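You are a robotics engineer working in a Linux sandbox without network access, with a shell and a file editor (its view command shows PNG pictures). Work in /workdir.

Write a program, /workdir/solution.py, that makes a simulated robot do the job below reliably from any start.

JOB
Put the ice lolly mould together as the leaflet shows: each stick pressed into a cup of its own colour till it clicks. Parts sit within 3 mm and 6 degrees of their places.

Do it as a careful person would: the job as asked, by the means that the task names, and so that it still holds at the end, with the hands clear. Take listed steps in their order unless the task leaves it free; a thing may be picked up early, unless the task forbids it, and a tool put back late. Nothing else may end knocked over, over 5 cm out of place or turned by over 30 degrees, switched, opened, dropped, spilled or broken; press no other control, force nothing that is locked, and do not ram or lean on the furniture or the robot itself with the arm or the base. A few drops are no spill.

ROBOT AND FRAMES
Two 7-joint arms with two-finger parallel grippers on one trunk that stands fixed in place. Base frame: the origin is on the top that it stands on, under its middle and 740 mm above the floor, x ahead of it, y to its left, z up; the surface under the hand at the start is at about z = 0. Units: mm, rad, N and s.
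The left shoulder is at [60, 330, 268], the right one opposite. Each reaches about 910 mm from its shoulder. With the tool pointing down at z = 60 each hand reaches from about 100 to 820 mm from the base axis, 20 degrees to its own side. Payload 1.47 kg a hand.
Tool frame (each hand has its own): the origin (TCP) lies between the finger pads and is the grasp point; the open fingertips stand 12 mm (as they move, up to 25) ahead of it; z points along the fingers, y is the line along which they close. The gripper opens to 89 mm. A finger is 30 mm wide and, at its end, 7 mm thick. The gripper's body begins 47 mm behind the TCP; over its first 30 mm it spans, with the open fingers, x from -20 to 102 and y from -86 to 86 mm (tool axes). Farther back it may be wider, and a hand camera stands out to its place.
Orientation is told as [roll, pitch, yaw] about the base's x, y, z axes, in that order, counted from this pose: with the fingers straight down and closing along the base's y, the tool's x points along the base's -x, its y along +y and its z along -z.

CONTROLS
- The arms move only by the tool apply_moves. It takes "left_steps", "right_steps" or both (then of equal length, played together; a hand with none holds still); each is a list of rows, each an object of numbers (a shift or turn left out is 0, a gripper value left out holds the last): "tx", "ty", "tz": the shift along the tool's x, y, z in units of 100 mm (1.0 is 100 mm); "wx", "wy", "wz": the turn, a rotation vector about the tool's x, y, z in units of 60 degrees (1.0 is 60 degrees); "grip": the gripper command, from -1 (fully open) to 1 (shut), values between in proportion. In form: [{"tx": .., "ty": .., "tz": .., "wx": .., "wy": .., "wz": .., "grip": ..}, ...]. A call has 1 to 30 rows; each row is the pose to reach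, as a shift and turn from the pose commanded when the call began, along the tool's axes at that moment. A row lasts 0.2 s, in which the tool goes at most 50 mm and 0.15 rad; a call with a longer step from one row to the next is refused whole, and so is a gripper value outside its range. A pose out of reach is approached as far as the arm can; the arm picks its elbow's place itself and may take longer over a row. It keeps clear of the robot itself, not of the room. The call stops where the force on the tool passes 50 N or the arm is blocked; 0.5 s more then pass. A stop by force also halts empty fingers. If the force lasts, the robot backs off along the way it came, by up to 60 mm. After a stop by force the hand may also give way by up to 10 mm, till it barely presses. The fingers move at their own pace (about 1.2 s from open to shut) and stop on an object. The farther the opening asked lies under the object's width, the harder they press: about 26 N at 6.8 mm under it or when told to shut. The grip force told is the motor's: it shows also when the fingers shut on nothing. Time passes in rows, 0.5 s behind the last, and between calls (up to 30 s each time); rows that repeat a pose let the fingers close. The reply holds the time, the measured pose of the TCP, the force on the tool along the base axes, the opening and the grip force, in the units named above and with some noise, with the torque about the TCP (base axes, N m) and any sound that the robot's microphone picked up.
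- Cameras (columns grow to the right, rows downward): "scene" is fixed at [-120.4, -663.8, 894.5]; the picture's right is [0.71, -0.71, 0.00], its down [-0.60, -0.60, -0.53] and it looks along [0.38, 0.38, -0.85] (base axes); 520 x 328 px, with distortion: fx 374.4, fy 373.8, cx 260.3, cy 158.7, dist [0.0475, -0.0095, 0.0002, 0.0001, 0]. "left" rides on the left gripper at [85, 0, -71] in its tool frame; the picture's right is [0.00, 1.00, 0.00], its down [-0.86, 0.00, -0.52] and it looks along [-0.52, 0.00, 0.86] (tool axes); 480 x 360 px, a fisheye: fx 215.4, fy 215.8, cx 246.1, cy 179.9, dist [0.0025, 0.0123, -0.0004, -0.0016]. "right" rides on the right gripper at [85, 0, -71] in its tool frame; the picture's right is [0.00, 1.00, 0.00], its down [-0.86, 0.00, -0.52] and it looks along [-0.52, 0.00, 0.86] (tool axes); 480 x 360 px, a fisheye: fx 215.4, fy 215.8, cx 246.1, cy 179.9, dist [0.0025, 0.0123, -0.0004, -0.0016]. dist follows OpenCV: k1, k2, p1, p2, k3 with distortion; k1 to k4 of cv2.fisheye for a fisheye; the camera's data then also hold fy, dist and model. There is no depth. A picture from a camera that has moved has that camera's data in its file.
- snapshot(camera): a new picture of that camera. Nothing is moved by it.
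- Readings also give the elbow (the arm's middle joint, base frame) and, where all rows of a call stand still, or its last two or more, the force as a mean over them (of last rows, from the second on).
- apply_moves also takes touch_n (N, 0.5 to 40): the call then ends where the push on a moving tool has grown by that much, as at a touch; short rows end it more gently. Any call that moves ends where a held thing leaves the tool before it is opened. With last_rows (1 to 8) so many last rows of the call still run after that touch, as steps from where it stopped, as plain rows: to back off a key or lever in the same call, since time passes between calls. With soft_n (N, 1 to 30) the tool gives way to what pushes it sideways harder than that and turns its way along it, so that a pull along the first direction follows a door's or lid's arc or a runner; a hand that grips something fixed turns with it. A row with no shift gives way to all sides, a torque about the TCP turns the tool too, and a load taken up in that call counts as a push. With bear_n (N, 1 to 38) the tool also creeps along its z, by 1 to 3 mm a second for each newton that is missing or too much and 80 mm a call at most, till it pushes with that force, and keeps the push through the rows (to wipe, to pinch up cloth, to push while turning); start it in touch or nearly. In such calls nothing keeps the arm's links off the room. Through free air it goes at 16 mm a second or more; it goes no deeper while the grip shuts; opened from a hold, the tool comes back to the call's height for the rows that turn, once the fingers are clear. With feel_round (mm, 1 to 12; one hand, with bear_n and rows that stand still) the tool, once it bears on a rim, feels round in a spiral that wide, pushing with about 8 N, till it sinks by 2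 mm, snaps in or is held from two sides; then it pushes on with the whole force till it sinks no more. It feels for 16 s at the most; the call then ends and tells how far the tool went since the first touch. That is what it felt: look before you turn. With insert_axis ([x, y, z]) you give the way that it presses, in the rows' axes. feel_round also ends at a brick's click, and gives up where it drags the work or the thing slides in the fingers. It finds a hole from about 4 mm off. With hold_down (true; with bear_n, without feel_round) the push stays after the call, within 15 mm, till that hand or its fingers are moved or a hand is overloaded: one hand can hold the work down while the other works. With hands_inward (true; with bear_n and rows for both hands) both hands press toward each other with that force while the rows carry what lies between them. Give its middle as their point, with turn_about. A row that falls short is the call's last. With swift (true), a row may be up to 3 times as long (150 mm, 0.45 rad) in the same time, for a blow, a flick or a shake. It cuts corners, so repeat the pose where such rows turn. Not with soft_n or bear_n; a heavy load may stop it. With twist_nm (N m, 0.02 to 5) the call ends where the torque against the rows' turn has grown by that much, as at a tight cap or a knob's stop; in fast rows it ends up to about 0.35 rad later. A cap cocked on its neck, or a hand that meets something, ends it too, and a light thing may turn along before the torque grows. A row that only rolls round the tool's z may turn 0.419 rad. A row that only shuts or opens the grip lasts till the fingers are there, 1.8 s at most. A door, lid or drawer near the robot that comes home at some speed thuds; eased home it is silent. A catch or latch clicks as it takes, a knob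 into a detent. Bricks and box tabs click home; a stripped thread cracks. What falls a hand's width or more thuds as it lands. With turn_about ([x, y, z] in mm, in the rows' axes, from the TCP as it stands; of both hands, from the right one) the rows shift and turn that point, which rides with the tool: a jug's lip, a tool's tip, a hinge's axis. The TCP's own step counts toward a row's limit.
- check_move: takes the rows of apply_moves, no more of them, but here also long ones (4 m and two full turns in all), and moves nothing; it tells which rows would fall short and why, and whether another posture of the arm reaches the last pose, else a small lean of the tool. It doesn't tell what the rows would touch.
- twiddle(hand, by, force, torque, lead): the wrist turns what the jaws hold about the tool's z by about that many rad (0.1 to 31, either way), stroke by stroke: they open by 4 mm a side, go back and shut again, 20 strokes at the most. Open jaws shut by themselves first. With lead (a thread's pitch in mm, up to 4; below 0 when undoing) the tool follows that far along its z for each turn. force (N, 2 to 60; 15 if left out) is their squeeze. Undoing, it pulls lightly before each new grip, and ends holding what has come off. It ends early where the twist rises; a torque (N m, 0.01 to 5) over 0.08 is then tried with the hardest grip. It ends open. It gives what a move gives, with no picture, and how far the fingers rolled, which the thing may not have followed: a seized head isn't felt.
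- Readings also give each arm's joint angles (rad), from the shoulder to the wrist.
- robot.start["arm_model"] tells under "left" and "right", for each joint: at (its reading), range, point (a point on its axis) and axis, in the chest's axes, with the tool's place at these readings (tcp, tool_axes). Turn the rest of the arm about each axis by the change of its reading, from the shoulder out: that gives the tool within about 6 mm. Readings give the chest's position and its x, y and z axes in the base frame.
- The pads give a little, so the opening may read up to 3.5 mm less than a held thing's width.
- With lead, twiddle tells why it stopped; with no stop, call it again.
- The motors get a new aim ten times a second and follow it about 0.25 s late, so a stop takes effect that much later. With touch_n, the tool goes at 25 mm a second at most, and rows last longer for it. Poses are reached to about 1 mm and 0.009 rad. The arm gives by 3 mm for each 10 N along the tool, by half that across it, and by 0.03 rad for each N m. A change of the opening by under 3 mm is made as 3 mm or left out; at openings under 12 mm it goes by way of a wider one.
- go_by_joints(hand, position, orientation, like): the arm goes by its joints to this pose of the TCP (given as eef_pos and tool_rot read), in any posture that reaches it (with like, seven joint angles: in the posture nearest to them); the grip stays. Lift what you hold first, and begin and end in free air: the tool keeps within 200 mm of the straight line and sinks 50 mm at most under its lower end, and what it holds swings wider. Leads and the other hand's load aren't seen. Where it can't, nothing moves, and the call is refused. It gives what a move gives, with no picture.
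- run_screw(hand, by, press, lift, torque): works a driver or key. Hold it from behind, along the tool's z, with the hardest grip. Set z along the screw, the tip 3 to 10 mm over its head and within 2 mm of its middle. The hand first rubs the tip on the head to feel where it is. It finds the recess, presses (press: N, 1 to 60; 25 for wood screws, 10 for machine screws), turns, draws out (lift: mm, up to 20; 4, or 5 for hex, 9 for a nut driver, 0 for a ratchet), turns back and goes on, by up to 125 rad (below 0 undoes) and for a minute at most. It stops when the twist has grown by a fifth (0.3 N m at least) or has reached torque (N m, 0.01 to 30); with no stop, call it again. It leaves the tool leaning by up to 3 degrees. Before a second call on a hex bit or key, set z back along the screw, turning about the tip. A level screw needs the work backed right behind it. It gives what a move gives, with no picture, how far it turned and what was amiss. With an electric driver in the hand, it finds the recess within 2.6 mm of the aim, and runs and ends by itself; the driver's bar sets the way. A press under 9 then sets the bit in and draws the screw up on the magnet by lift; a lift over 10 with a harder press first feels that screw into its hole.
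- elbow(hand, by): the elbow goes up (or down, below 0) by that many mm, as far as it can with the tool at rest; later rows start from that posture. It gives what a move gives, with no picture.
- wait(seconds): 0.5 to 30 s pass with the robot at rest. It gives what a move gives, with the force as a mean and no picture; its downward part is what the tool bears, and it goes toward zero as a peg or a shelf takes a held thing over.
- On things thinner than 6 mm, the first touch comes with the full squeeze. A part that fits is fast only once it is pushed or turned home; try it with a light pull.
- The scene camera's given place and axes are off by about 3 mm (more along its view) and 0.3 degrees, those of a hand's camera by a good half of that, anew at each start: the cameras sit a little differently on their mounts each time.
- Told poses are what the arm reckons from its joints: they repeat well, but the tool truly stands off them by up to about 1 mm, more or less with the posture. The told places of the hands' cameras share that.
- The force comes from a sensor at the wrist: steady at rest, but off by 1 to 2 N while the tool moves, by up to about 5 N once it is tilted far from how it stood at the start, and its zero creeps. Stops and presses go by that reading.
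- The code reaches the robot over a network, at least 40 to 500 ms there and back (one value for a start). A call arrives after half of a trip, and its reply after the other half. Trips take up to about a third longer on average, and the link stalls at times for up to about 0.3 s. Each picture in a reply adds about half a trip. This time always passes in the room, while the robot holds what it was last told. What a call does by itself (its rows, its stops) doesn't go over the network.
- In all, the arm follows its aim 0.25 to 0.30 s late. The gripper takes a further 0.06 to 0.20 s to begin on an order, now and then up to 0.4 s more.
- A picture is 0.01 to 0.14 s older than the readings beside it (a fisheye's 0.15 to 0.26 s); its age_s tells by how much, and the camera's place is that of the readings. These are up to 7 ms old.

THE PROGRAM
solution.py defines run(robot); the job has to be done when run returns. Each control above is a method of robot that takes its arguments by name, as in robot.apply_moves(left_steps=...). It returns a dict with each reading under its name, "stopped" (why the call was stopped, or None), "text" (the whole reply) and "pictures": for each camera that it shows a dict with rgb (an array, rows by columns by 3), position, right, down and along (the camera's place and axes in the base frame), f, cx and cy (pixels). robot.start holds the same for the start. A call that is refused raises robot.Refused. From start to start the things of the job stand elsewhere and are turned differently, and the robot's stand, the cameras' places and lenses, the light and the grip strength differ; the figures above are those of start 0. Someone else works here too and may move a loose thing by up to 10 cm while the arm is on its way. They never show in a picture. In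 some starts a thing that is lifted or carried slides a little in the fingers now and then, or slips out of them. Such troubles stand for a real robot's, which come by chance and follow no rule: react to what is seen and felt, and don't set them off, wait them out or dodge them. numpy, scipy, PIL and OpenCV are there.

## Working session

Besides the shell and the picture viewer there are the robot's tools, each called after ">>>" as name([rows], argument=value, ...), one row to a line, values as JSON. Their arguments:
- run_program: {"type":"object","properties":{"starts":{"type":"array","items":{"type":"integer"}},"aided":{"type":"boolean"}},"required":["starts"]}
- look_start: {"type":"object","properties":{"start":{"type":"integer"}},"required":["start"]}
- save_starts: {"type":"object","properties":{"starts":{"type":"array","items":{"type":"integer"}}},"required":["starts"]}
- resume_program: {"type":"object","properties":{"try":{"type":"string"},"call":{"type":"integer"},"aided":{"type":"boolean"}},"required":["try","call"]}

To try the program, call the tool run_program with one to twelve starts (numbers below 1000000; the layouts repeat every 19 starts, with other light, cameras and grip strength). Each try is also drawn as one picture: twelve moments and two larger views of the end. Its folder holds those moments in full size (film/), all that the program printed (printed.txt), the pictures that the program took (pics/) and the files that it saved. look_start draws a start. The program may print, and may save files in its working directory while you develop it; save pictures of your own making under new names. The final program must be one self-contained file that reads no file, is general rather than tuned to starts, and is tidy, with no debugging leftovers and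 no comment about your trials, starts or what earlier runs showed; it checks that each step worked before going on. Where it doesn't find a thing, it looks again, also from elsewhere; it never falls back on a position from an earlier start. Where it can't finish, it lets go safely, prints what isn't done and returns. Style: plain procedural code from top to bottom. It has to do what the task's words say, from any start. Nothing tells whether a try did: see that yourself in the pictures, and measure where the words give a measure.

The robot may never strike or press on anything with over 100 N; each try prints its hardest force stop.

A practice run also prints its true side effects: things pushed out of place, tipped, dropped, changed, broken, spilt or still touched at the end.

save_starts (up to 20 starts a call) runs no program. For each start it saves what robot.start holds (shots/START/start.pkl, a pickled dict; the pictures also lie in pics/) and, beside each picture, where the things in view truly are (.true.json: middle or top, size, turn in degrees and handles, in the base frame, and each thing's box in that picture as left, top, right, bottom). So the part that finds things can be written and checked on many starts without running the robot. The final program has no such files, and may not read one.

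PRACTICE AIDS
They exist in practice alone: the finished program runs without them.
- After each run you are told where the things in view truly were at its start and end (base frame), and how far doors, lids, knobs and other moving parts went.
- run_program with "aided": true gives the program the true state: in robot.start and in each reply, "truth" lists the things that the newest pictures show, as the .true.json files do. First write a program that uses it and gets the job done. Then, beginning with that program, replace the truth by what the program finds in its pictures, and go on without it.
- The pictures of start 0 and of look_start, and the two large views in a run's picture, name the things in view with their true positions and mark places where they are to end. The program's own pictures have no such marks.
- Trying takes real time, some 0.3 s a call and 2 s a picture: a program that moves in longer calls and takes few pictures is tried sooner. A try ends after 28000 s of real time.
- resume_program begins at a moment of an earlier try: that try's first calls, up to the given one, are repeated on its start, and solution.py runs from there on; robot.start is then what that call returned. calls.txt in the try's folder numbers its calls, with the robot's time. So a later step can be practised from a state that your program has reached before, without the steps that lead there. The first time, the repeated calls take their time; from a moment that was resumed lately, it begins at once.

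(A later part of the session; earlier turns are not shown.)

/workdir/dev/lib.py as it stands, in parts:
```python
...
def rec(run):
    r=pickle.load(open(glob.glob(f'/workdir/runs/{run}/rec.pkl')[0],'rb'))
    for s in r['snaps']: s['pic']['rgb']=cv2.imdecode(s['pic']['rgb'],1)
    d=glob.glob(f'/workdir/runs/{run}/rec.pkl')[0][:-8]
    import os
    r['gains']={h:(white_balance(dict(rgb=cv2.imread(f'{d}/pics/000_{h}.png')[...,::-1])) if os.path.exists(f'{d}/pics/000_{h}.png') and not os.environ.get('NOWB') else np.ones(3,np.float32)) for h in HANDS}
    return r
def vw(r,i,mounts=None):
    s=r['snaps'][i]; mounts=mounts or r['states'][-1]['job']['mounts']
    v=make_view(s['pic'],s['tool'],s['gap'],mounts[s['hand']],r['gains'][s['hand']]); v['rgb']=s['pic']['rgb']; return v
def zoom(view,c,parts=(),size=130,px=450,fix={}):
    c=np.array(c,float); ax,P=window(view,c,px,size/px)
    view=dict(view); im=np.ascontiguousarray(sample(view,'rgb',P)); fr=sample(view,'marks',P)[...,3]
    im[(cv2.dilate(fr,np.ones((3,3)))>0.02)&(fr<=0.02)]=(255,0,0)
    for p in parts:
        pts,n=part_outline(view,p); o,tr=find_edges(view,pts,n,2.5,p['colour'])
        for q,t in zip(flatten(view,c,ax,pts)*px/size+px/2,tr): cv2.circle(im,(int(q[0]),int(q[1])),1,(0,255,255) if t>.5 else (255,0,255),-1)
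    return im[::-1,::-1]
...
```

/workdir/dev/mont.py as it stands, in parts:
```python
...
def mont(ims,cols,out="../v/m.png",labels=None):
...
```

```bash
cd /workdir; cat src/a_head.py; cat dev/wrap.py | head -150
```

```text
"""Puts the ice lolly mould together: cups into the rack as the leaflet shows, then the sticks into the cups.

The hand cameras find the leaflet, the rack, the stick stand and the parts by fitting their shapes to the pictures.
Each part is picked up, passed to the other hand if that seats it better, measured in the fingers and put in by feel.

Lengths are in mm and angles in rad. A pose is a 4 x 4 matrix in the base frame.
"""
import cv2
import numpy as np
from scipy.spatial.transform import Rotation

COLOURS = ('orange', 'green', 'purple')
HANDS = ('left', 'right')
X, Y, Z = np.eye(3)
FULL_GAP = 88.9
APPROACH = 45  # the last stretch of the way to a grasp, which runs along the fingers
WORK_AREA = ((20, 600), (-760, 400))
WHOLE_TOP = ((-100, 600), (-760, 620))
LEAFLET_LEAN = np.radians(60)
BODY_TINT = np.array([1.13, 1.0, 0.86])  # the gripper's body in the light that the table throws back
GLARE = 0.45  # the mark of a pixel that glare has left only a tint of its colour


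class Dropped(Exception):
    """The part that was held has left the fingers."""


# ---------------------------------------------------------------- poses

def unit(v):
    return v / np.maximum(np.linalg.norm(v, axis=-1, keepdims=True), 1e-9)


def shift(x=0.0, y=0.0, z=0.0):
    pose = np.eye(4)
    pose[:3, 3] = x, y, z
    return pose


def turn(axis, angle=1.0):
    pose = np.eye(4)
    pose[:3, :3] = Rotation.from_rotvec(np.asarray(axis, float) * angle).as_matrix()
    return pose


def carry(pose, points):
    return np.asarray(points, float) @ pose[:3, :3].T + pose[:3, 3]


def inverse(pose):
    return np.linalg.inv(pose)


def angle_between(a, b):
    return float(np.arccos(np.clip((np.sum(a[:3, :3] * b[:3, :3]) - 1) / 2, -1, 1)))


def apart(a, b):
    """The level distance between points."""
    return np.linalg.norm((a - b)[..., :2], axis=-1)


def ramp(value, low, high):
    return np.clip((value - low) / (high - low), 0, 1)


DOWN = turn(Y, np.pi)


# ---------------------------------------------------------------- shapes

def piece(radius, *levels):
    """Corners of a convex piece through rounded rectangles, each given as height, length and width."""
    corners = []
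    for z, long, wide in levels:
        for quarter, (sx, sy) in enumerate(((1, 1), (-1, 1), (-1, -1), (1, -1))):
            for a in np.pi / 2 * (quarter + np.array([0, 0.5, 1])):
                corners.append((sx * (long / 2 - radius) + radius * np.cos(a),
                                sy * (wide / 2 - radius) + radius * np.sin(a), z))
    return np.array(corners + corners[-12:] * (3 - len(levels)))


def lattice(low, high, step):
    """Points on the faces of a box."""
    lines = [np.linspace(a, b, int(np.ceil((b - a) / step)) + 1) for a, b in zip(low, high)]
    points = np.stack(np.meshgrid(*lines), -1).reshape(-1, 3)
    return points[((points == low) | (points == high)).any(1)]


def rectangle(x, y, z, long, wide, corner, sign, step):
    """Points on the straight sides of a level rectangle, with the way out of the material at each."""
    rows = []
    for side in (1, -1):
        for t in np.linspace(corner - long / 2, long / 2 - corner, int(long / step) + 1):
            rows.append((x + t, y + side * wide / 2, z, 0, side * sign, 0))
        for t in np.linspace(corner - wide / 2, wide / 2 - corner, int(wide / step) + 1):
            rows.append((x + side * long / 2, y + t, z, side * sign, 0, 0))
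    return rows


# A part's origin is the middle of its lower end, x its long side, z up when it is in place.
PIECES = {
    'cup': np.array([piece(6, (0, 32, 16), (52, 42, 24)), piece(7, (52, 50, 32), (55, 50, 32)),
                     piece(6, (55, 42, 24), (75, 42, 24))]),
    'stick': np.array([piece(1, (0, 7, 2.5), (5, 11, 3), (44, 11, 3)), piece(5, (44, 32, 14), (50, 38, 20)),
                       piece(6, (50, 48, 30), (53, 48, 30)), piece(2.5, (53, 17, 8), (66, 24.5, 8), (85, 22, 6.5))]),
}
HEIGHT = {'cup': 75.0, 'stick': 85.0}
SEAT = {'cup': 8.0, 'stick': 33.0}
# The ways a part can rest: the axis it has fallen about, its tilt in degrees and the height of its middle.
RESTS = {
    'cup': ((X, 0, 42), (X, 82, 16), (Y, 81, 24), (X, 180, 38)),
    'stick': ((X, 0, 54), (X, 111, 22), (X, 74, 16), (Y, 68, 25), (Y, 113, 31)),
}
HOLES = [(x, y) for y in (32, -32) for x in (-62, 0, 62)]
RACK_EDGES = np.array(rectangle(0, 0, 60, 200, 124, 4, 1, 5)
                      + [row for x, y in HOLES for row in rectangle(x, y, 60, 43, 25, 6, -1, 5)])
SLOTS = [(x, y) for y in (40, -40) for x in (-72, 0, 72)]
STAND_EDGES = np.array([row for y in (40, -40) for row in rectangle(0, y, 56, 200, 22, 2, 1, 5)]
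                       + [row for x, y in SLOTS for row in rectangle(x, y, 56, 12, 5.5, 1, -1, 4)]
                       + rectangle(0, 0, 8, 220, 150, 12, 1, 8))
BOXES = {
    'rack': [((-100, -62, 0), (100, 62, 60))],
    'stand': [((-100, 29, 0), (100, 51, 56)), ((-100, -51, 0), (100, -29, 56)), ((-110, -75, 0), (110, 75, 8))],
    'leaflet': [((-210, 0, -4), (210, 306, 0))],
}
FIXTURE_SKIN = {name: np.vstack([lattice(low, high, step) for low, high in BOXES[name]])
                for name, step in (('rack', 6), ('stand', 5), ('leaflet', 12))}


def tip_reach(opening):
    """How far the fingertips stand ahead of the TCP."""
    return 55 * np.cos(np.arcsin((35.465 - (FULL_GAP - opening) / 2) / 55)) - 30.04


def gripper_boxes(inner, outer):
    """The gripper's half on the tool's +y side as boxes, with the room that a finger sweeps between two openings."""
    tip = tip_reach(inner)
    finger = ((16, 0, 8, 7), (16, 8, 20, 10), (16, 20, 42, 13), (16, 42, 56, 25), (11, 56, 90, 52))
    boxes = [((-width, inner / 2, tip - far), (width, min(outer / 2 + thick, 86), tip - near))
             for width, near, far, thick in finger]
    return np.array(boxes + [((-24, -53, -90), (33, 53, -45)), ((-50, -50, -230), (50, 50, -90)),
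                             ((33, -18, -125), (103, 18, -58))], float)


def skin(pieces):
    """Points on the sides of convex pieces."""
    rings = pieces.reshape(-1, 3, 12, 3)
    share = np.linspace(0, 1, 16)[:, None, None, None, None]
    rings = rings + share * (np.roll(rings, 1, 2) - rings)
    points = (rings[:, :, :2] + share[..., None] * (rings[:, :, 1:] - rings[:, :, :2])).reshape(-1, 3)
    return points[np.unique((points / (4, 3, 3)).round(), axis=0, return_index=True)[1]]


SKIN = {kind: np.vstack([skin(pieces), pieces.reshape(-1, 3)]) for kind, pieces in PIECES.items()}


def middle(part):
    return carry(part['pose'], Z * HEIGHT[part['kind']] / 2)


def corners_of(part):
    return carry(part['pose'], PIECES[part['kind']])




# ======== development logging only ========
import pickle as _pk, time as _tm, traceback as _tb
_L = dict(f=None, depth=0, truth=None, snaps=[], job=None, states=[], calls=0, faults=0)
FAULT = 0.0
def _log(*a):
    job = _L['job']
    _L['f'].write(f"{job['reply']['time'] if job else 0:6.1f} c{_L['calls']:<4d}" + '  ' * _L['depth'] + ' '.join(str(x) for x in a) + '\n'); _L['f'].flush()
def _v(v, n=1): return np.round(np.asarray(v, float), n).tolist()
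def _p(part):
    pose = part['pose']; c = middle(part); tilt = np.degrees(np.arccos(np.clip(pose[2, 2], -1, 1))); yaw = np.degrees(np.arctan2(pose[1, 0], pose[0, 0]))
    s = f"{COLOURS[part['colour']][:2]}-{part['kind']}{_v(c, 0)} t{tilt:.0f} y{yaw:.0f} sup{part.get('support', 0):.2f} sc{part.get('score', 0):.0f}"
    ts = [t for t in _L['truth'] or [] if t['name'] == f"{COLOURS[part['colour']]} lolly {part['kind']}"]
    if ts:
        t = min(ts, key=lambda t: np.linalg.norm(c - t['centre']))
        s += f" ERR{_v(c - t['centre'])} dt{tilt - t['tilt']:.0f} dy{(yaw - t['yaw'] + 90) % 180 - 90:.0f}"
    return s
def _g(g): a = g['pose']; return f"w{g['width']} z{_v(a[:3, 2], 2)} tip{_v(a[:3, 3] + tip_reach(g['width']) * a[:3, 2])}"
def _fx(job, name):
    if name not in job['fixtures']: return 'none'
    p = job['fixtures'][name]; yaw = np.degrees(np.arctan2(p[1, 0], p[0, 0])); s = f"{_v(p[:2, 3])} y{yaw:.1f}"
    ts = [t for t in _L['truth'] or [] if t['name'] == {'rack': 'lolly rack', 'stand': 'lolly stick board'}.get(name)]
    return s + (f" ERR{_v(p[:2, 3] - ts[0]['centre'][:2])} {(yaw - ts[0]['yaw'] + 90) % 180 - 90:.1f}" if ts else '')
def _wrap(name, before=None, after=None):
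    f = globals().get(name)
    if f is None: return
    def g(*a, **k):
        _L['job'] = a[0]
        if before: _log(name, before(*a, **k)); _L['depth'] += 1
        try: r = f(*a, **k)
        except Dropped:
            if name == 'fill': _log('fill -> DROPPED')
            raise
        finally:
            if before: _L['depth'] -= 1
        t = after(r, *a, **k) if after else None
        if t is not None: _log(name, '->', t)
        return r
    globals()[name] = g
def _state(job):
    import copy
    _L['states'].append(dict(calls=_L['calls'], snaps=len(_L['snaps']), job=copy.deepcopy({k: v for k, v in job.items() if k not in ('robot', 'grasps', 'trunk', 'reply')}), reply={k: v for k, v in job['reply'].items() if k not in ('pictures', 'text', 'truth')}))
    return f"S{len(_L['states']) - 1}"
def _held(job):
    h = job['held']
    if not h: return 'NOTHING HELD'
    return h['hand'] + ' ' + _p(dict(h['part'], pose=tool(job, h['hand']) @ inverse(h['grasp']['pose']), support=_L.get('sup', 0), score=_L.get('edges', 0))) + ' ' + _g(h['grasp']) + f" gap {gap(job, h['hand'])} P{len(_L['snaps']) - 1}"
_judge = judge_part
def judge_part(part, views, fixtures):
    r = _judge(part, views, fixtures)
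    if not fixtures and r['edges'] > _L.get('edges', 0): _L['sup'], _L['edges'] = r['support'], r['edges']
    return r
_wrap('fill', lambda job, kind, hole: f"{kind} {hole} {COLOURS[job['plan'][hole]]} {_state(job)}", lambda r, *a: str(r).upper() if r != 'seated' else r)
_wrap('survey', lambda job: job['surveys'], lambda r, job: f"rack {_fx(job, 'rack')} stand {_fx(job, 'stand')} leaflet {_fx(job, 'leaflet')} plan {job['plan']} loose {len(job['loose'])} unsure {[(c, _v(s[:2], 0)) for c, s in job['unsure']]} mounts {[_v(m[:3, 3]) for m in job['mounts'].values()]}")
_wrap('look_closely', None, lambda r, job, hand, p: f"{hand} {_v(p, 0)} views {len(r)} P{len(_L['snaps']) - 1} loose {len(job['loose'])} " + ' | '.join(_p(q) for q in job['loose'] if np.linalg.norm((middle(q) - p)[:2]) < 45) + ' ' + _state(job))
_wrap('pick_up', lambda job, way, views: f"{way['hand']} cost {way['cost']:.1f} {_g(way['grasp'])} spare {way['spare']} skew {np.degrees(angle_between(way['aim'], way['grasp']['pose'])):.0f}", lambda r, *a: None if r == 'held' else r.upper())
_wrap('close_on', None, lambda r, job, hand, goal, grasp, spare: f"{r} gap {gap(job, hand)} off {_v((inverse(goal) @ tool(job, hand))[:3, 3])}")
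_see = see_held
def see_held(job, views, **k):
    _L['sup'] = _L['edges'] = 0
    if job['held']: _state(job)
    r = _see(job, views, **k); _log('see_held ->', _held(job), f"S{len(_L['states']) - 1}"); return r
_wrap('hand_over', lambda job, takers: _g(takers[0][1]) + ' ' + _state(job), lambda r, *a: None if r else 'FAILED')
_wrap('seat_held', None, lambda r, *a: None if r == 'seated' else r.upper())
for _n in ('lower_cup', 'press_stick', 'press_home'): _wrap(_n, None, lambda r, job, *a: f"{r} rack {_fx(job, 'rack')}")
_hov = height_over
def height_over(job, hand, goal):
    _log('off', _v(tool(job, hand)[:3, 3] - goal[:3, 3]), 'F', job['reply'][hand + '_ft_force']); return _hov(job, hand, goal)
_wrap('check_seats', None, lambda r, job, views: f"{len(job['done'])} P{len(_L['snaps']) - 1} {_state(job)}")
_wrap('travel', None, lambda r, job, hand, goal, *a, **k: None if r else f"FAILED {hand} {_v(goal[:3, 3], 0)} z{_v(goal[:3, 2], 2)}")
_wrap('follow_fixture', None, lambda r, job, name, views, *a: None if r else f"LOST {name}")
_wrap('draw_out', None, lambda r, job, hand, part: f"{_v(tool(job, hand)[:3, 3])}" if job['reply']['stopped'] else None)
_wrap('put_down', lambda job: 'PUT DOWN', lambda r, job: r)
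def _moved(truth):
    for t in truth or []:
        if 'centre' in t and not t['name'].endswith(('cup', 'stick')):
            old = _L.setdefault('where', {}).get(t['name']); _L['where'][t['name']] = t
            if old and np.linalg.norm(np.array(old['centre']) - t['centre']) > 5: _log('TRUTH MOVED', t['name'], old['centre'], old.get('yaw'), '->', t['centre'], t.get('yaw'))
class _Robot:
    def __init__(self, robot): self.r = robot; self.start = robot.start; self.Refused = robot.Refused
    def __getattr__(self, name):
        def call(**k):
            _L['calls'] += 1
            job = _L['job']
            if FAULT and name == 'apply_moves' and job and job['held'] and job['held']['hand'] + '_steps' in k and 'touch_n' not in k and 'bear_n' not in k:
                key = job['held']['hand'] + '_steps'; rows = k[key]
                if len(rows) > 3 and 'grip' not in rows[0] and _L['faults'] < 4 and _RNG.random() < FAULT:
                    _L['faults'] += 1; n = max(1, int(len(rows) * _RNG.random() ** 0.4 + 0.5)); _L['calls'] += 2
                    r = self.r.apply_moves(**{key: rows[:n]}); self.r.apply_moves(**{key: [dict(grip=grip_value(job['held']['grasp']['width'] + 22))]})
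                    _log('INJECTED DROP', r[job['held']['hand'] + '_eef_pos']); return self.r.apply_moves(**{key: [dict(grip=1.0)]})
            try: r = getattr(self.r, name)(**k)
            except self.r.Refused as e:
                _log('REFUSED', name, str(e)[:200]); raise
            if name == 'snapshot':
                job = _L['job']; h = k['camera']; _moved(r.get('truth')); _L['truth'] = r.get('truth')
                if h != 'scene':
                    pic = dict(r['pictures'][h]); pic['rgb'] = cv2.imencode('.png', pic['rgb'])[1]
                    _L['snaps'].append(dict(pic=pic, hand=h, tool=tool(job, h), gap=gap(job, h), truth=r.get('truth'), calls=_L['calls']))
            elif name == 'check_move':
                if 'every row is in reach' not in r: _log('check:', r['text'][:230].replace('\n', ' '))
            else:
                hs = [h for h in HANDS if h + '_steps' in k or k.get('hand') == h]
                if name == 'go_by_joints': _log('go_by_joints', hs, _v(k['position'], 0), 'like', _v(k.get('like', [])), 'q', _v(r[hs[0] + '_joint angles']))
                if r.get('stopped') or 'heard' in r: _log('stop:' if r.get('stopped') else 'sound:', str(r.get('stopped'))[:70], r.get('heard', ''), [(r[h + '_eef_pos'], r[h + '_ft_force']) for h in hs])
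            return r
        return call
_run = run
_MODEL = {'left': {'at': [0.84387, 0.13648, 0.0466, 1.49732, -0.00663, 1.50849, -2.25165], 'range': [[-3.05433, 3.05433], [-2.02458, 2.05949], [-3.05433, 3.05433], [-0.05236, 3.15905], [-3.05433, 3.05433], [-1.65806, 3.10669], [-3.05433, 3.05433]], 'point': [[60.0, 330.0, 0.0], [60.0, 330.0, 0.0], [86.5, 300.2, 290.3], [119.2, 259.8, 283.2], [337.7, -9.4, 339.0], [337.7, -9.4, 339.0], [385.5, -68.5, 241.9]], 'axis': [[0.0, 0.0, -1.0], [0.7472, 0.6646, 0.0], [-0.0904, 0.1017, -0.9907], [0.7771, 0.6294, -0.0063], [-0.6278, 0.7758, 0.0629], [0.7774, 0.6291, 0.0003], [0.0001, -0.0006, 1.0]], 'slides': [False, False, False, False, False, False, False], 'tcp': [385.5, -68.4, 92.1], 'tool_axes': [[-1.0, 0.0005, 0.0001], [0.0005, 1.0, 0.0006], [-0.0001, 0.0006, -1.0]]}, 'right': {'at': [-0.94736, -0.65502, 0.33877, 2.18166, 0.20316, 1.58563, 2.47121], 'range': [[-3.05433, 3.05433], [-2.02458, 2.05949], [-3.05433, 3.05433], [-0.05236, 3.15905], [-3.05433, 3.05433], [-1.65806, 3.10669], [-3.05433, 3.05433]], 'point': [[60.0, -330.0, 0.0], [60.0, -330.0, 0.0], [-44.2, -185.1, 232.4], [-7.1, -206.8, 262.5], [269.8, -406.9, 343.9], [269.8, -406.9, 343.9], [329.3, -454.3, 246.9]], 'axis': [[0.0, 0.0, 1.0], [0.8119, 0.5838, 0.0], [-0.3557, 0.4946, 0.793], [0.612, 0.7645, -0.2024], [0.7826, -0.6223, 0.0159], [0.6224, 0.7827, -0.0007], [0.0003, -0.0012, -1.0]], 'slides': [False, False, False, False, False, False, False], 'tcp': [329.3, -454.5, 97.1], 'tool_axes': [[-1.0, 0.0013, -0.0003], [0.0013, 1.0, -0.0012], [0.0003, -0.0012, -1.0]]}}
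def run(robot):
    global _RNG; _RNG = np.random.default_rng(int(abs(robot.start['left_eef_pos'][0] * 1000 + robot.start['pictures'].get('scene', {}).get('f', 1) * 77)))
    robot.start.setdefault('arm_model', _MODEL)
    for h in HANDS:
        if h not in robot.start['pictures']: robot.start['pictures'][h] = robot.snapshot(camera=h)['pictures'][h]
    _L['f'] = open('log.txt', 'w'); t0 = _tm.process_time(); t1 = _tm.time()
    try: _run(_Robot(robot))
    except Exception: _log(_tb.format_exc()); print('EXCEPTION')
    _log('END cpu %.0f real %.0f' % (_tm.process_time() - t0, _tm.time() - t1), 'done', len(_L['job']['done']))
    _pk.dump(dict(snaps=_L['snaps'], states=_L['states']), open('rec.pkl', 'wb'))
```

```bash
cd /workdir/dev; cat > t163.py <<'E'
from lib import *
r=rec('033_start163')
for i in (78,79,80,81,86,87):
    s=r['snaps'][i]
    print(i,s['hand'],s['calls'],np.round(s['tool'][:3,3]))
    for t in s['truth']:
        if 'centre' in t and (('green' in t['name']) or 'rack' in t['name']): print('   ',t['name'],t['centre'],t.get('yaw'),t.get('tilt'))
ims=[]
for i in (79,86,87,96,97,98):
    v=vw(r,i); ims.append(zoom(v,(237,-288,80),size=130,px=450))
mont(ims,3)
E
python t163.py; cat mont.py
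```

```text
78 left 387 [302.  94. 247.]
    lolly rack [257.0, -218.0, 30.0] -81.0 0
    green lolly cup [279.0, -152.0, 46.0] -81.0 0
    green lolly cup [236.0, -285.0, 46.0] -82.0 0
    green lolly stick [302.0, 57.0, 218.0] 180.0 66
    green lolly stick [279.0, -152.0, 76.0] -81.0 0
79 left 392 [ 246. -286.  185.]
    lolly rack [257.0, -218.0, 30.0] -81.0 0
    green lolly cup [279.0, -152.0, 46.0] -81.0 0
    green lolly cup [236.0, -285.0, 46.0] -82.0 0
    green lolly stick [235.0, -286.0, 139.0] -81.0 1
    green lolly stick [279.0, -152.0, 76.0] -81.0 0
80 left 437 [340. 189. 279.]
    lolly rack [257.0, -229.0, 30.0] -80.0 0
    green lolly cup [278.0, -163.0, 46.0] -80.0 0
    green lolly cup [236.0, -295.0, 46.0] -81.0 0
    green lolly stick [238.0, -286.0, 82.0] -81.0 0
    green lolly stick [278.0, -163.0, 76.0] -80.0 0
81 left 446 [300.  50. 279.]
    lolly rack [257.0, -229.0, 30.0] -80.0 0
    green lolly cup [278.0, -163.0, 46.0] -80.0 0
    green lolly cup [236.0, -295.0, 46.0] -81.0 0
    green lolly stick [238.0, -286.0, 82.0] -81.0 0
    green lolly stick [278.0, -163.0, 76.0] -80.0 0
86 right 473 [ 257. -242.  179.]
    lolly rack [257.0, -229.0, 30.0] -80.0 0
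    green lolly cup [278.0, -163.0, 46.0] -80.0 0
    green lolly cup [236.0, -295.0, 46.0] -80.0 0
    green lolly stick [238.0, -285.0, 82.0] -81.0 0
    green lolly stick [278.0, -163.0, 76.0] -80.0 0
87 right 476 [ 317. -227.  179.]
    lolly rack [257.0, -229.0, 30.0] -80.0 0
    green lolly cup [278.0, -163.0, 46.0] -80.0 0
    green lolly cup [236.0, -295.0, 46.0] -80.0 0
    green lolly stick [238.0, -285.0, 82.0] -81.0 0
    green lolly stick [278.0, -163.0, 76.0] -80.0 0
import sys,pickle,numpy as np,cv2
def mont(ims,cols,out="../v/m.png",labels=None):
    h=max(i.shape[0] for i in ims); w=max(i.shape[1] for i in ims)
    rows=(len(ims)+cols-1)//cols
    W=np.zeros((rows*h,cols*w,3),np.uint8)
    for k,i in enumerate(ims):
        i=np.ascontiguousarray(i)
        if labels is not None: cv2.putText(i,str(labels[k]),(3,14),cv2.FONT_HERSHEY_SIMPLEX,0.5,(255,0,0),1,cv2.LINE_AA)
        W[(k//cols)*h:(k//cols)*h+i.shape[0],(k%cols)*w:(k%cols)*w+i.shape[1]]=i
    cv2.imwrite(out,W[...,::-1])
```

```bash
cd /workdir; ls -la v/m.png dev/v/m.png 2>&1
```

```text
-rw-r--r-- 1 agent agent 1040347 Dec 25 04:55 dev/v/m.png
-rw-r--r-- 1 agent agent 1202818 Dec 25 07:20 v/m.png
```

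View /workdir/v/m.png

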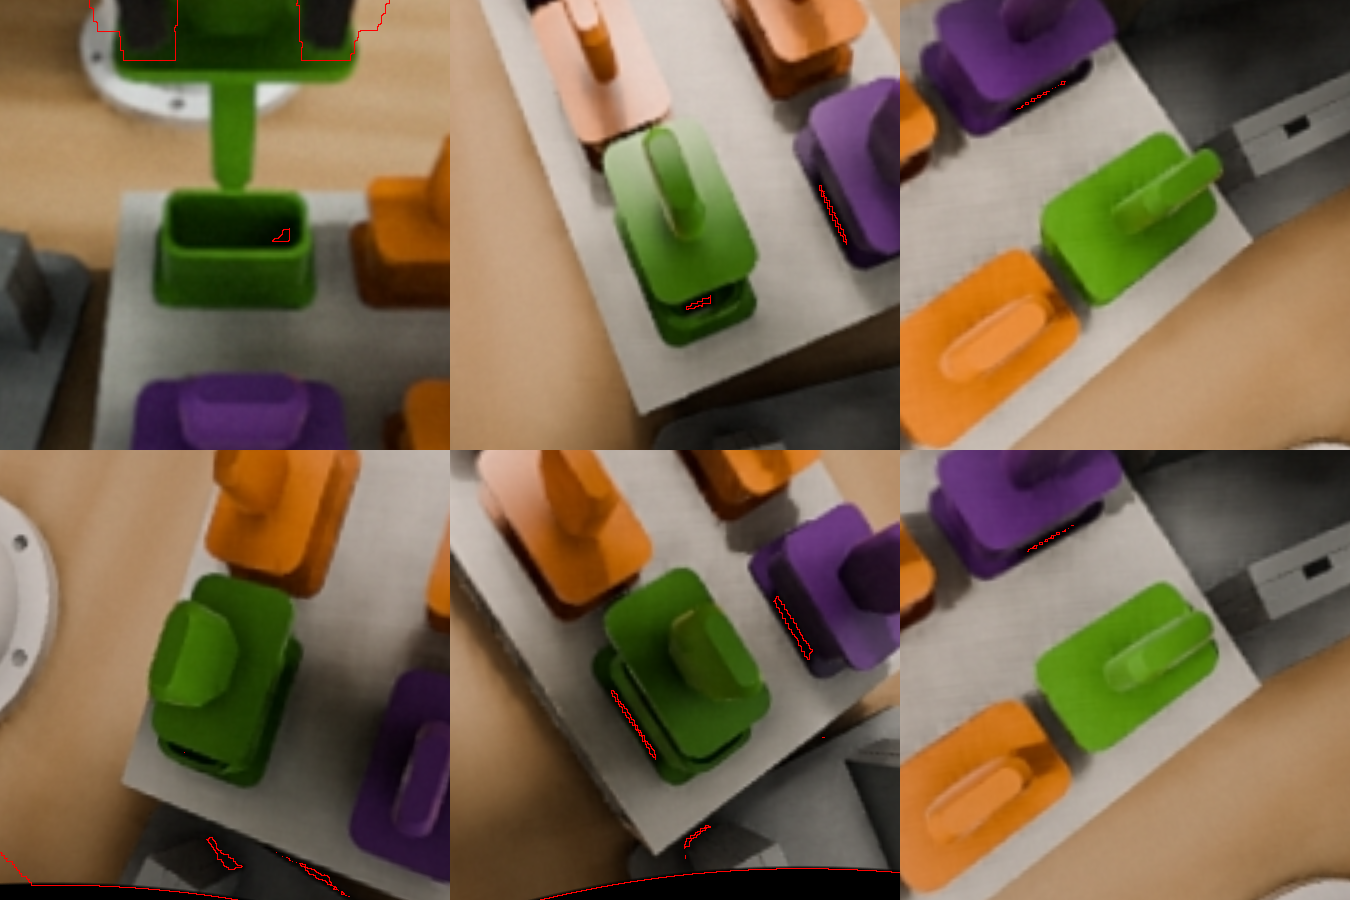

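```bash
cd /workdir; cat src/b_vision.py | sed -n '150,420p'
```

```text
    image, marks = sample(view, 'image', probes), sample(view, 'marks', probes)
    inner, outer = marks[:, :-8], marks[:, 8:]
    offsets, rows = offsets[4:-4], np.arange(len(points))
    if colour is None:
        slope = np.linalg.norm(image[:, 5:-3] - image[:, 3:-5], axis=2)
        trust = bare(inner) * bare(outer) * slope / (slope + 15)
    else:
        own = marks[..., colour]
        trust = (own[:, 1:-7] + own[:, 2:-6] + own[:, 3:-5] - own[:, 5:-3] - own[:, 6:-2] - own[:, 7:-1]) / 3
    trust *= outer[..., 3]
    best = (trust * np.exp(-0.5 * (offsets / reach) ** 2))[:, 1:-1].argmax(1) + 1
    trust = trust[rows, best]
    if colour is not None:
        hues = image - image.mean(2, keepdims=True)
        slope = np.sum((hues[:, 5:-3] - hues[:, 3:-5]) * unit(hues[rows, best + 7] - hues[rows, best + 1])[:, None], 2)
    for _ in range(2):
        best = (best + np.argmax([slope[rows, best + d] for d in (-1, 0, 1)], 0) - 1).clip(1, len(offsets) - 2)
    before, peak, after = (slope[rows, best + d] for d in (-1, 0, 1))
    fine = np.clip(0.5 * (after - before) / np.maximum(2 * peak - before - after, 1e-3), -0.6, 0.6)
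    return offsets[best] + fine * step, ramp(trust, 0.15, 0.45)


def fit_part(part, views, fixtures, reaches, stiffness=(0, 0, 0, 0, 0, 0)):
    """Draws a part's outline onto the edges in the views.

    Stiffness holds it to its first pose, along and about its own axes.
    """
    part = dict(part)
    first, half = part['pose'], shift(z=HEIGHT[part['kind']] / 2)
    hold = np.array(stiffness) * (1, 1, 1, 900, 900, 900)
    for reach in reaches:
        frame = part['pose'] @ half
        gone = inverse(frame) @ first @ half
        matrix = np.diag(hold + (0.3, 0.3, 0.3, 150, 150, 150))
        pull = hold * np.r_[gone[:3, 3], Rotation.from_matrix(gone[:3, :3]).as_rotvec()]
        for view in views:
            points, normals = part_outline(view, part)
            offsets, trust = find_edges(view, points, normals, reach, part['colour'])
            weights = trust * in_sight(view, points, fixtures) / (1 + (offsets / (0.35 * reach)) ** 2)
            weights *= min(1.0, (200 / np.linalg.norm(frame[:3, 3] - view['eye'])) ** 2)
            rows = np.c_[normals @ frame[:3, :3], np.cross(points - frame[:3, 3], normals) @ frame[:3, :3]]
            matrix += (rows.T * weights) @ rows
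            pull += rows.T @ (weights * offsets)
        change = np.linalg.solve(matrix, pull)
        part['pose'] = frame @ shift(*change[:3]) @ turn(change[3:]) @ inverse(half)
    return part


def judge_part(part, views, fixtures):
    """Notes how much of its colour a part explains (score) and what share of its outline lies on edges (support)."""
    score, found, wanted = 0.0, 0.0, 1e-6
    for view in views:
        centre = middle(part) + 10 * unit(view['eye'] - middle(part))
        axes, points = window(view, centre, 76, 1.5)
        mask = silhouette(flatten(view, centre, axes, corners_of(part)), 76, 1.5) > 0
        score += 2.25 * evidence(view, part['colour'], points[mask][None], fixtures).sum()
        points, normals = part_outline(view, part)
        offsets, trust = find_edges(view, points, normals, 2.5, part['colour'])
        told = np.abs(evidence(view, part['colour'], (points - normals)[None], fixtures)[0]) > 0.1
        found += np.sum(told * trust * np.exp(-0.5 * (offsets / 1.2) ** 2))
        wanted += told.sum()
    return dict(part, score=score / len(views), support=found / wanted, edges=found / len(views))


def best_views(views, point, count):
    """The nearest views that show a point."""
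    cube = point + lattice((-12,) * 3, (12,) * 3, 24)[None]
    showing = [view for view in views if sample(view, 'marks', cube)[..., 3].mean() > 0.3]
    return sorted(showing, key=lambda view: np.linalg.norm(view['eye'] - point))[:count]


def is_over(fixtures, name, point):
    return name in fixtures and (np.abs(carry(inverse(fixtures[name]), point)[:2]) < (105, 67)).all()


def match_part(colour, spot, ground, views, fixtures):
    """The part that best explains the colour near a spot, of all the ways that one can rest on a ground so high."""
    centre = np.r_[spot[:2], ground + 35]
    views = best_views(views, centre, 4)
    if not views:
        return None
    line = np.arange(-30, 31, 2.0)
    moves = np.stack(np.meshgrid(line, line, [0.0]), -1).reshape(-1, 3)
    crops = []
    for view in views:
        axes, points = window(view, centre, 104, 2.0)
        cells = (flatten(view, centre, axes, centre + moves) / 2 + 20).round().astype(int).clip(0, 40)
        crops.append((view, axes, evidence(view, colour, points, fixtures).astype(np.float32), cells))
    guesses = []
    for kind in PIECES:
        for axis, tilt, height in RESTS[kind]:
            rest = turn(axis, np.radians(tilt)) @ shift(z=-HEIGHT[kind] / 2)
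            ring = []
            for yaw in np.radians(np.arange(0, 360 if tilt % 180 else 180, 15)):
                pose = shift(*centre[:2], height + (ground if tilt else ground / 3)) @ turn(Z, yaw) @ rest
                pieces, total = carry(pose, PIECES[kind]), 0
                for view, axes, crop, cells in crops:
                    mask = silhouette(flatten(view, centre, axes, pieces), 64, 2.0).astype(np.float32)
                    total = total + cv2.matchTemplate(crop, mask, cv2.TM_CCORR)[cells[:, 1], cells[:, 0]]
                ring.append((total.max(), dict(kind=kind, colour=colour, pose=shift(*moves[total.argmax()]) @ pose)))
            guesses += [g for i, g in enumerate(ring) if g[0] >= max(ring[i - 1][0], ring[(i + 1) % len(ring)][0])]
    guesses = sorted((guess for guess in guesses if intrusion(guess[1], fixtures) < 0.1), key=lambda guess: -guess[0])
    fits = [judge_part(fit_part(part, views, fixtures, (7, 5, 4, 3, 3), (0, 0, 0, 0.3, 0.3, 0.3)), views, fixtures)
            for total, part in guesses[:7] if total > 0.6 * guesses[0][0]]
    fits = [part for part in fits
            if -9 < corners_of(part)[..., 2].min() < ground + 40 and intrusion(part, fixtures) < 0.04]
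    if not fits:
        return None
    best = max(fits, key=lambda part: (is_sound(part), merit(part)))
    return judge_part(fit_part(best, views, fixtures, (3, 2, 2)), views, fixtures)


def match_seat(colour, spot, views, rack):
    """A cup of a colour that sits in the hole nearest to a spot."""
    pose = min((rack @ shift(*hole, SEAT['cup']) for hole in HOLES), key=lambda seat: apart(seat[:3, 3], spot))
    part, views = dict(kind='cup', colour=colour, pose=pose), best_views(views, carry(pose, 65 * Z), 3) or views
    return dict(judge_part(part, views, dict(rack=rack)), score=judge_part(part, views, {})['score'])


def merit(part):
    return part['score'] * (0.5 + part['support'])


def intrusion(part, fixtures):
    """The share of a part that would lie within the rack, but for its holes and open sides, or the stand's rails."""
    points, inside = carry(part['pose'], SKIN[part['kind']]), 0.0
    if 'rack' in fixtures:
        local = carry(inverse(fixtures['rack']), points)
        in_hole = (np.abs(local[:, None, :2] - HOLES) < (25, 16)).all(2).any(1)
        in_side = (np.abs(local[:, 1]) > 32) & (local[:, 2] < 44)
        inside += np.mean((np.abs(local) < (96, 58, 54)).all(1) & ~in_hole & ~in_side)
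    if 'stand' in fixtures:
        body = points[(SKIN[part['kind']][:, 2] > 48) | (part['kind'] == 'cup')]
        local = np.abs(carry(inverse(fixtures['stand']), body) - (0, 0, 25))
        inside += np.mean((local[:, 0] < 96) & (np.abs(local[:, 1] - 40) < 7) & (local[:, 2] < 26))
    return inside


def is_sound(part):
    return part is not None and part['support'] > 0.45 and part['score'] > 200


def without(views, parts):
    """The views with parts that are known blanked out, but for what lies on them in another colour."""
    views = [dict(view, marks=view['marks'].copy()) for view in views]
    for view in views:
        for part in parts:
            if (middle(part) - view['eye']) @ view['axes'][:, 2] > 30:
                mask = np.zeros(view['marks'].shape[:2], np.uint8)
                for pixels in project(view, corners_of(part)):
                    ring = cv2.convexHull(pixels).round().astype(np.int32)
                    cv2.fillConvexPoly(mask, ring, 1)
                    cv2.polylines(mask, [ring], True, 1, 2)
                marks = view['marks'][mask > 0]
                marks[:, part['colour']] = 0
                view['marks'][mask > 0] = marks * (marks[:, :3].max(1, keepdims=True) > 0.8)
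    return views


def find_parts(views, fixtures, known, area):
    """All parts that the views show within an area, but for the known ones, and the coloured spots left unexplained."""
    views = without(views, known)
    (x0, x1), (y0, y1) = area
    grid = np.stack(np.meshgrid(np.arange(x0, x1, 5.0), np.arange(y0, y1, 5.0), (12, 24, 38, 52, 66, 80, 96)), -1)
    points = grid.reshape(len(grid), -1, 3)
    looks = []
    for view in views:
        rays = points - view['eye']
        steep = np.hypot(rays[..., 0], rays[..., 1]) < -1.3 * rays[..., 2]
        looks.append((project(view, points), steep & in_sight(view, points, fixtures)))
    parts, unsure, tried = [], [], np.zeros(grid.shape[:2] + (3,), bool)
    for _ in range(30):
        votes, voters = 0, 0.7
        for view, (pixels, usable) in zip(views, looks):
            marks = cv2.remap(view['marks'], pixels, None, cv2.INTER_LINEAR) * usable[..., None]
            own, valid = marks[..., :3], marks[..., 3:]
            votes = votes + own
            voters = voters + valid - 0.8 * (own.sum(-1, keepdims=True) - own) * valid
        solid = ramp(votes / np.maximum(voters, 0.7), 0.45, 0.7).reshape(grid.shape)
        heat = cv2.GaussianBlur(solid.sum(2).astype(np.float32), (0, 0), 2.0) * ~tried
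        row, column, colour = np.unravel_index(heat.argmax(), heat.shape)
        if heat.max() < 0.15:
            break
        spot = grid[row, column, 0]
        matches, grounds = [], (0, 52) if is_over(fixtures, 'stand', spot) else (0,)
        if is_over(fixtures, 'rack', spot):
            matches += filter(is_sound, [match_seat(int(colour), spot, views, fixtures['rack'])])
            grounds = (52, 78, 0)
        for ground in grounds:
            if all(part['support'] < 0.6 for part in matches):
                matches += filter(is_sound, [match_part(int(colour), spot, ground, views, fixtures)])
        if matches:
            parts.append(max(matches, key=merit))
            views = without(views, parts[-1:])
        else:
            unsure.append((colour, spot))
            tried[..., colour] |= np.linalg.norm(grid[:, :, 0] - spot, axis=-1) < 30
    return parts, unsure


def edge_weights(view, points, misses, trust):
    """An edge counts the less, the farther it is from the camera and from where it was expected."""
    return trust / (1 + (misses / 0.3) ** 2) * (200 / np.linalg.norm(points - view['eye'], axis=1)) ** 2


def fit_fixture(pose, edges, views, reaches, riders=()):
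    """Draws a level top's edges, and the parts that ride in it, onto the edges in the views.

    Gives its pose and the share of the edges that was found, with most weight on the worse of its two directions.
    """
    for reach in reaches:
        matrix, pull, found, wanted = np.diag([0.1, 0.1, 100.0]), np.zeros(3), np.zeros(2), np.full(2, 4.0)
        for view in views:
            outlines = [(*fixture_outline(view, pose, edges), None)]
            for part in riders:
                points, normals = part_outline(view, dict(part, pose=pose @ part['pose']))
                shown = (points[:, 2] > edges[0, 2] - 0.5) & (np.arange(len(points)) % 2 == 0)
                outlines.append((points[shown], normals[shown], part['colour']))
            for points, normals, colour in outlines:
                offsets, trust = find_edges(view, points, normals, reach, colour)
                weights = edge_weights(view, points, offsets / reach, trust)
                rows = np.c_[normals[:, :2], np.cross(points - pose[:3, 3], normals)[:, 2]]
                matrix += (rows.T * weights) @ rows
                pull += rows.T @ (weights * offsets)
                inner, outer = sample(view, 'marks', np.array([points - 2 * normals, points + 2 * normals]))
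                if colour is None:
                    told = bare(inner) * bare(outer)
                else:
                    told = np.maximum(bare(inner), inner[:, colour]) * outer[:, 3] * (1 - outer[:, colour])
                ways = unit(normals @ pose[:3, :2]) ** 2
                found += (told * trust * np.exp(-0.5 * offsets ** 2)) @ ways
                wanted += told @ ways
        change = np.linalg.solve(matrix, pull)
        pose = shift(*change[:2]) @ pose @ turn(Z, change[2])
    return pose, (found.sum() / wanted.sum() + (found / wanted).min()) / 2


def fit_mount(pose, views):
    """How a camera truly sits on its hand, from views of the rack. Gives the correction and the rack's pose."""
    mount = np.zeros(6)
    doubt = np.array([2, 2, 2, 0.004, 0.004, 0.004, 100, 100, 1])
    for reach in np.repeat((7, 5, 3, 2), 3):
        matrix, pull = np.diag(9 / doubt ** 2), np.r_[-9 * mount / doubt[:6] ** 2, 0, 0, 0]
        for view in views:
            view = remount(view, shift(*mount[:3]) @ turn(mount[3:]))
            points, normals = fixture_outline(view, pose, RACK_EDGES)
            offsets, trust = find_edges(view, points, normals, reach)
            weights = edge_weights(view, points, offsets / reach, trust)
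            rows = np.c_[-normals @ view['axes'], -np.cross(points - view['eye'], normals) @ view['axes'],
                         normals[:, :2], np.cross(points - pose[:3, 3], normals)[:, 2]]
            matrix += (rows.T * weights) @ rows
            pull += rows.T @ (weights * offsets)
        change = np.linalg.solve(matrix, pull)
        mount += change[:6]
        pose = shift(*change[6:8]) @ pose @ turn(Z, change[8])
    return shift(*mount[:3]) @ turn(mount[3:]), pose


def remount(view, mount):
    return dict(view, eye=view['eye'] + view['axes'] @ mount[:3, 3], axes=view['axes'] @ mount[:3, :3])


def level_grid(area, step, height, margin=0):
    """Points in rows and columns over an area."""
    xs, ys = (np.arange(low - margin, high + margin, float(step)) for low, high in area)
    return np.stack(np.meshgrid(xs, ys, [height]), -1)[:, :, 0]


def edge_field(views, grid):
    """The edges that the views agree on in a level grid, as vectors of twice their direction."""
    field, voters = 0, 0.6
```

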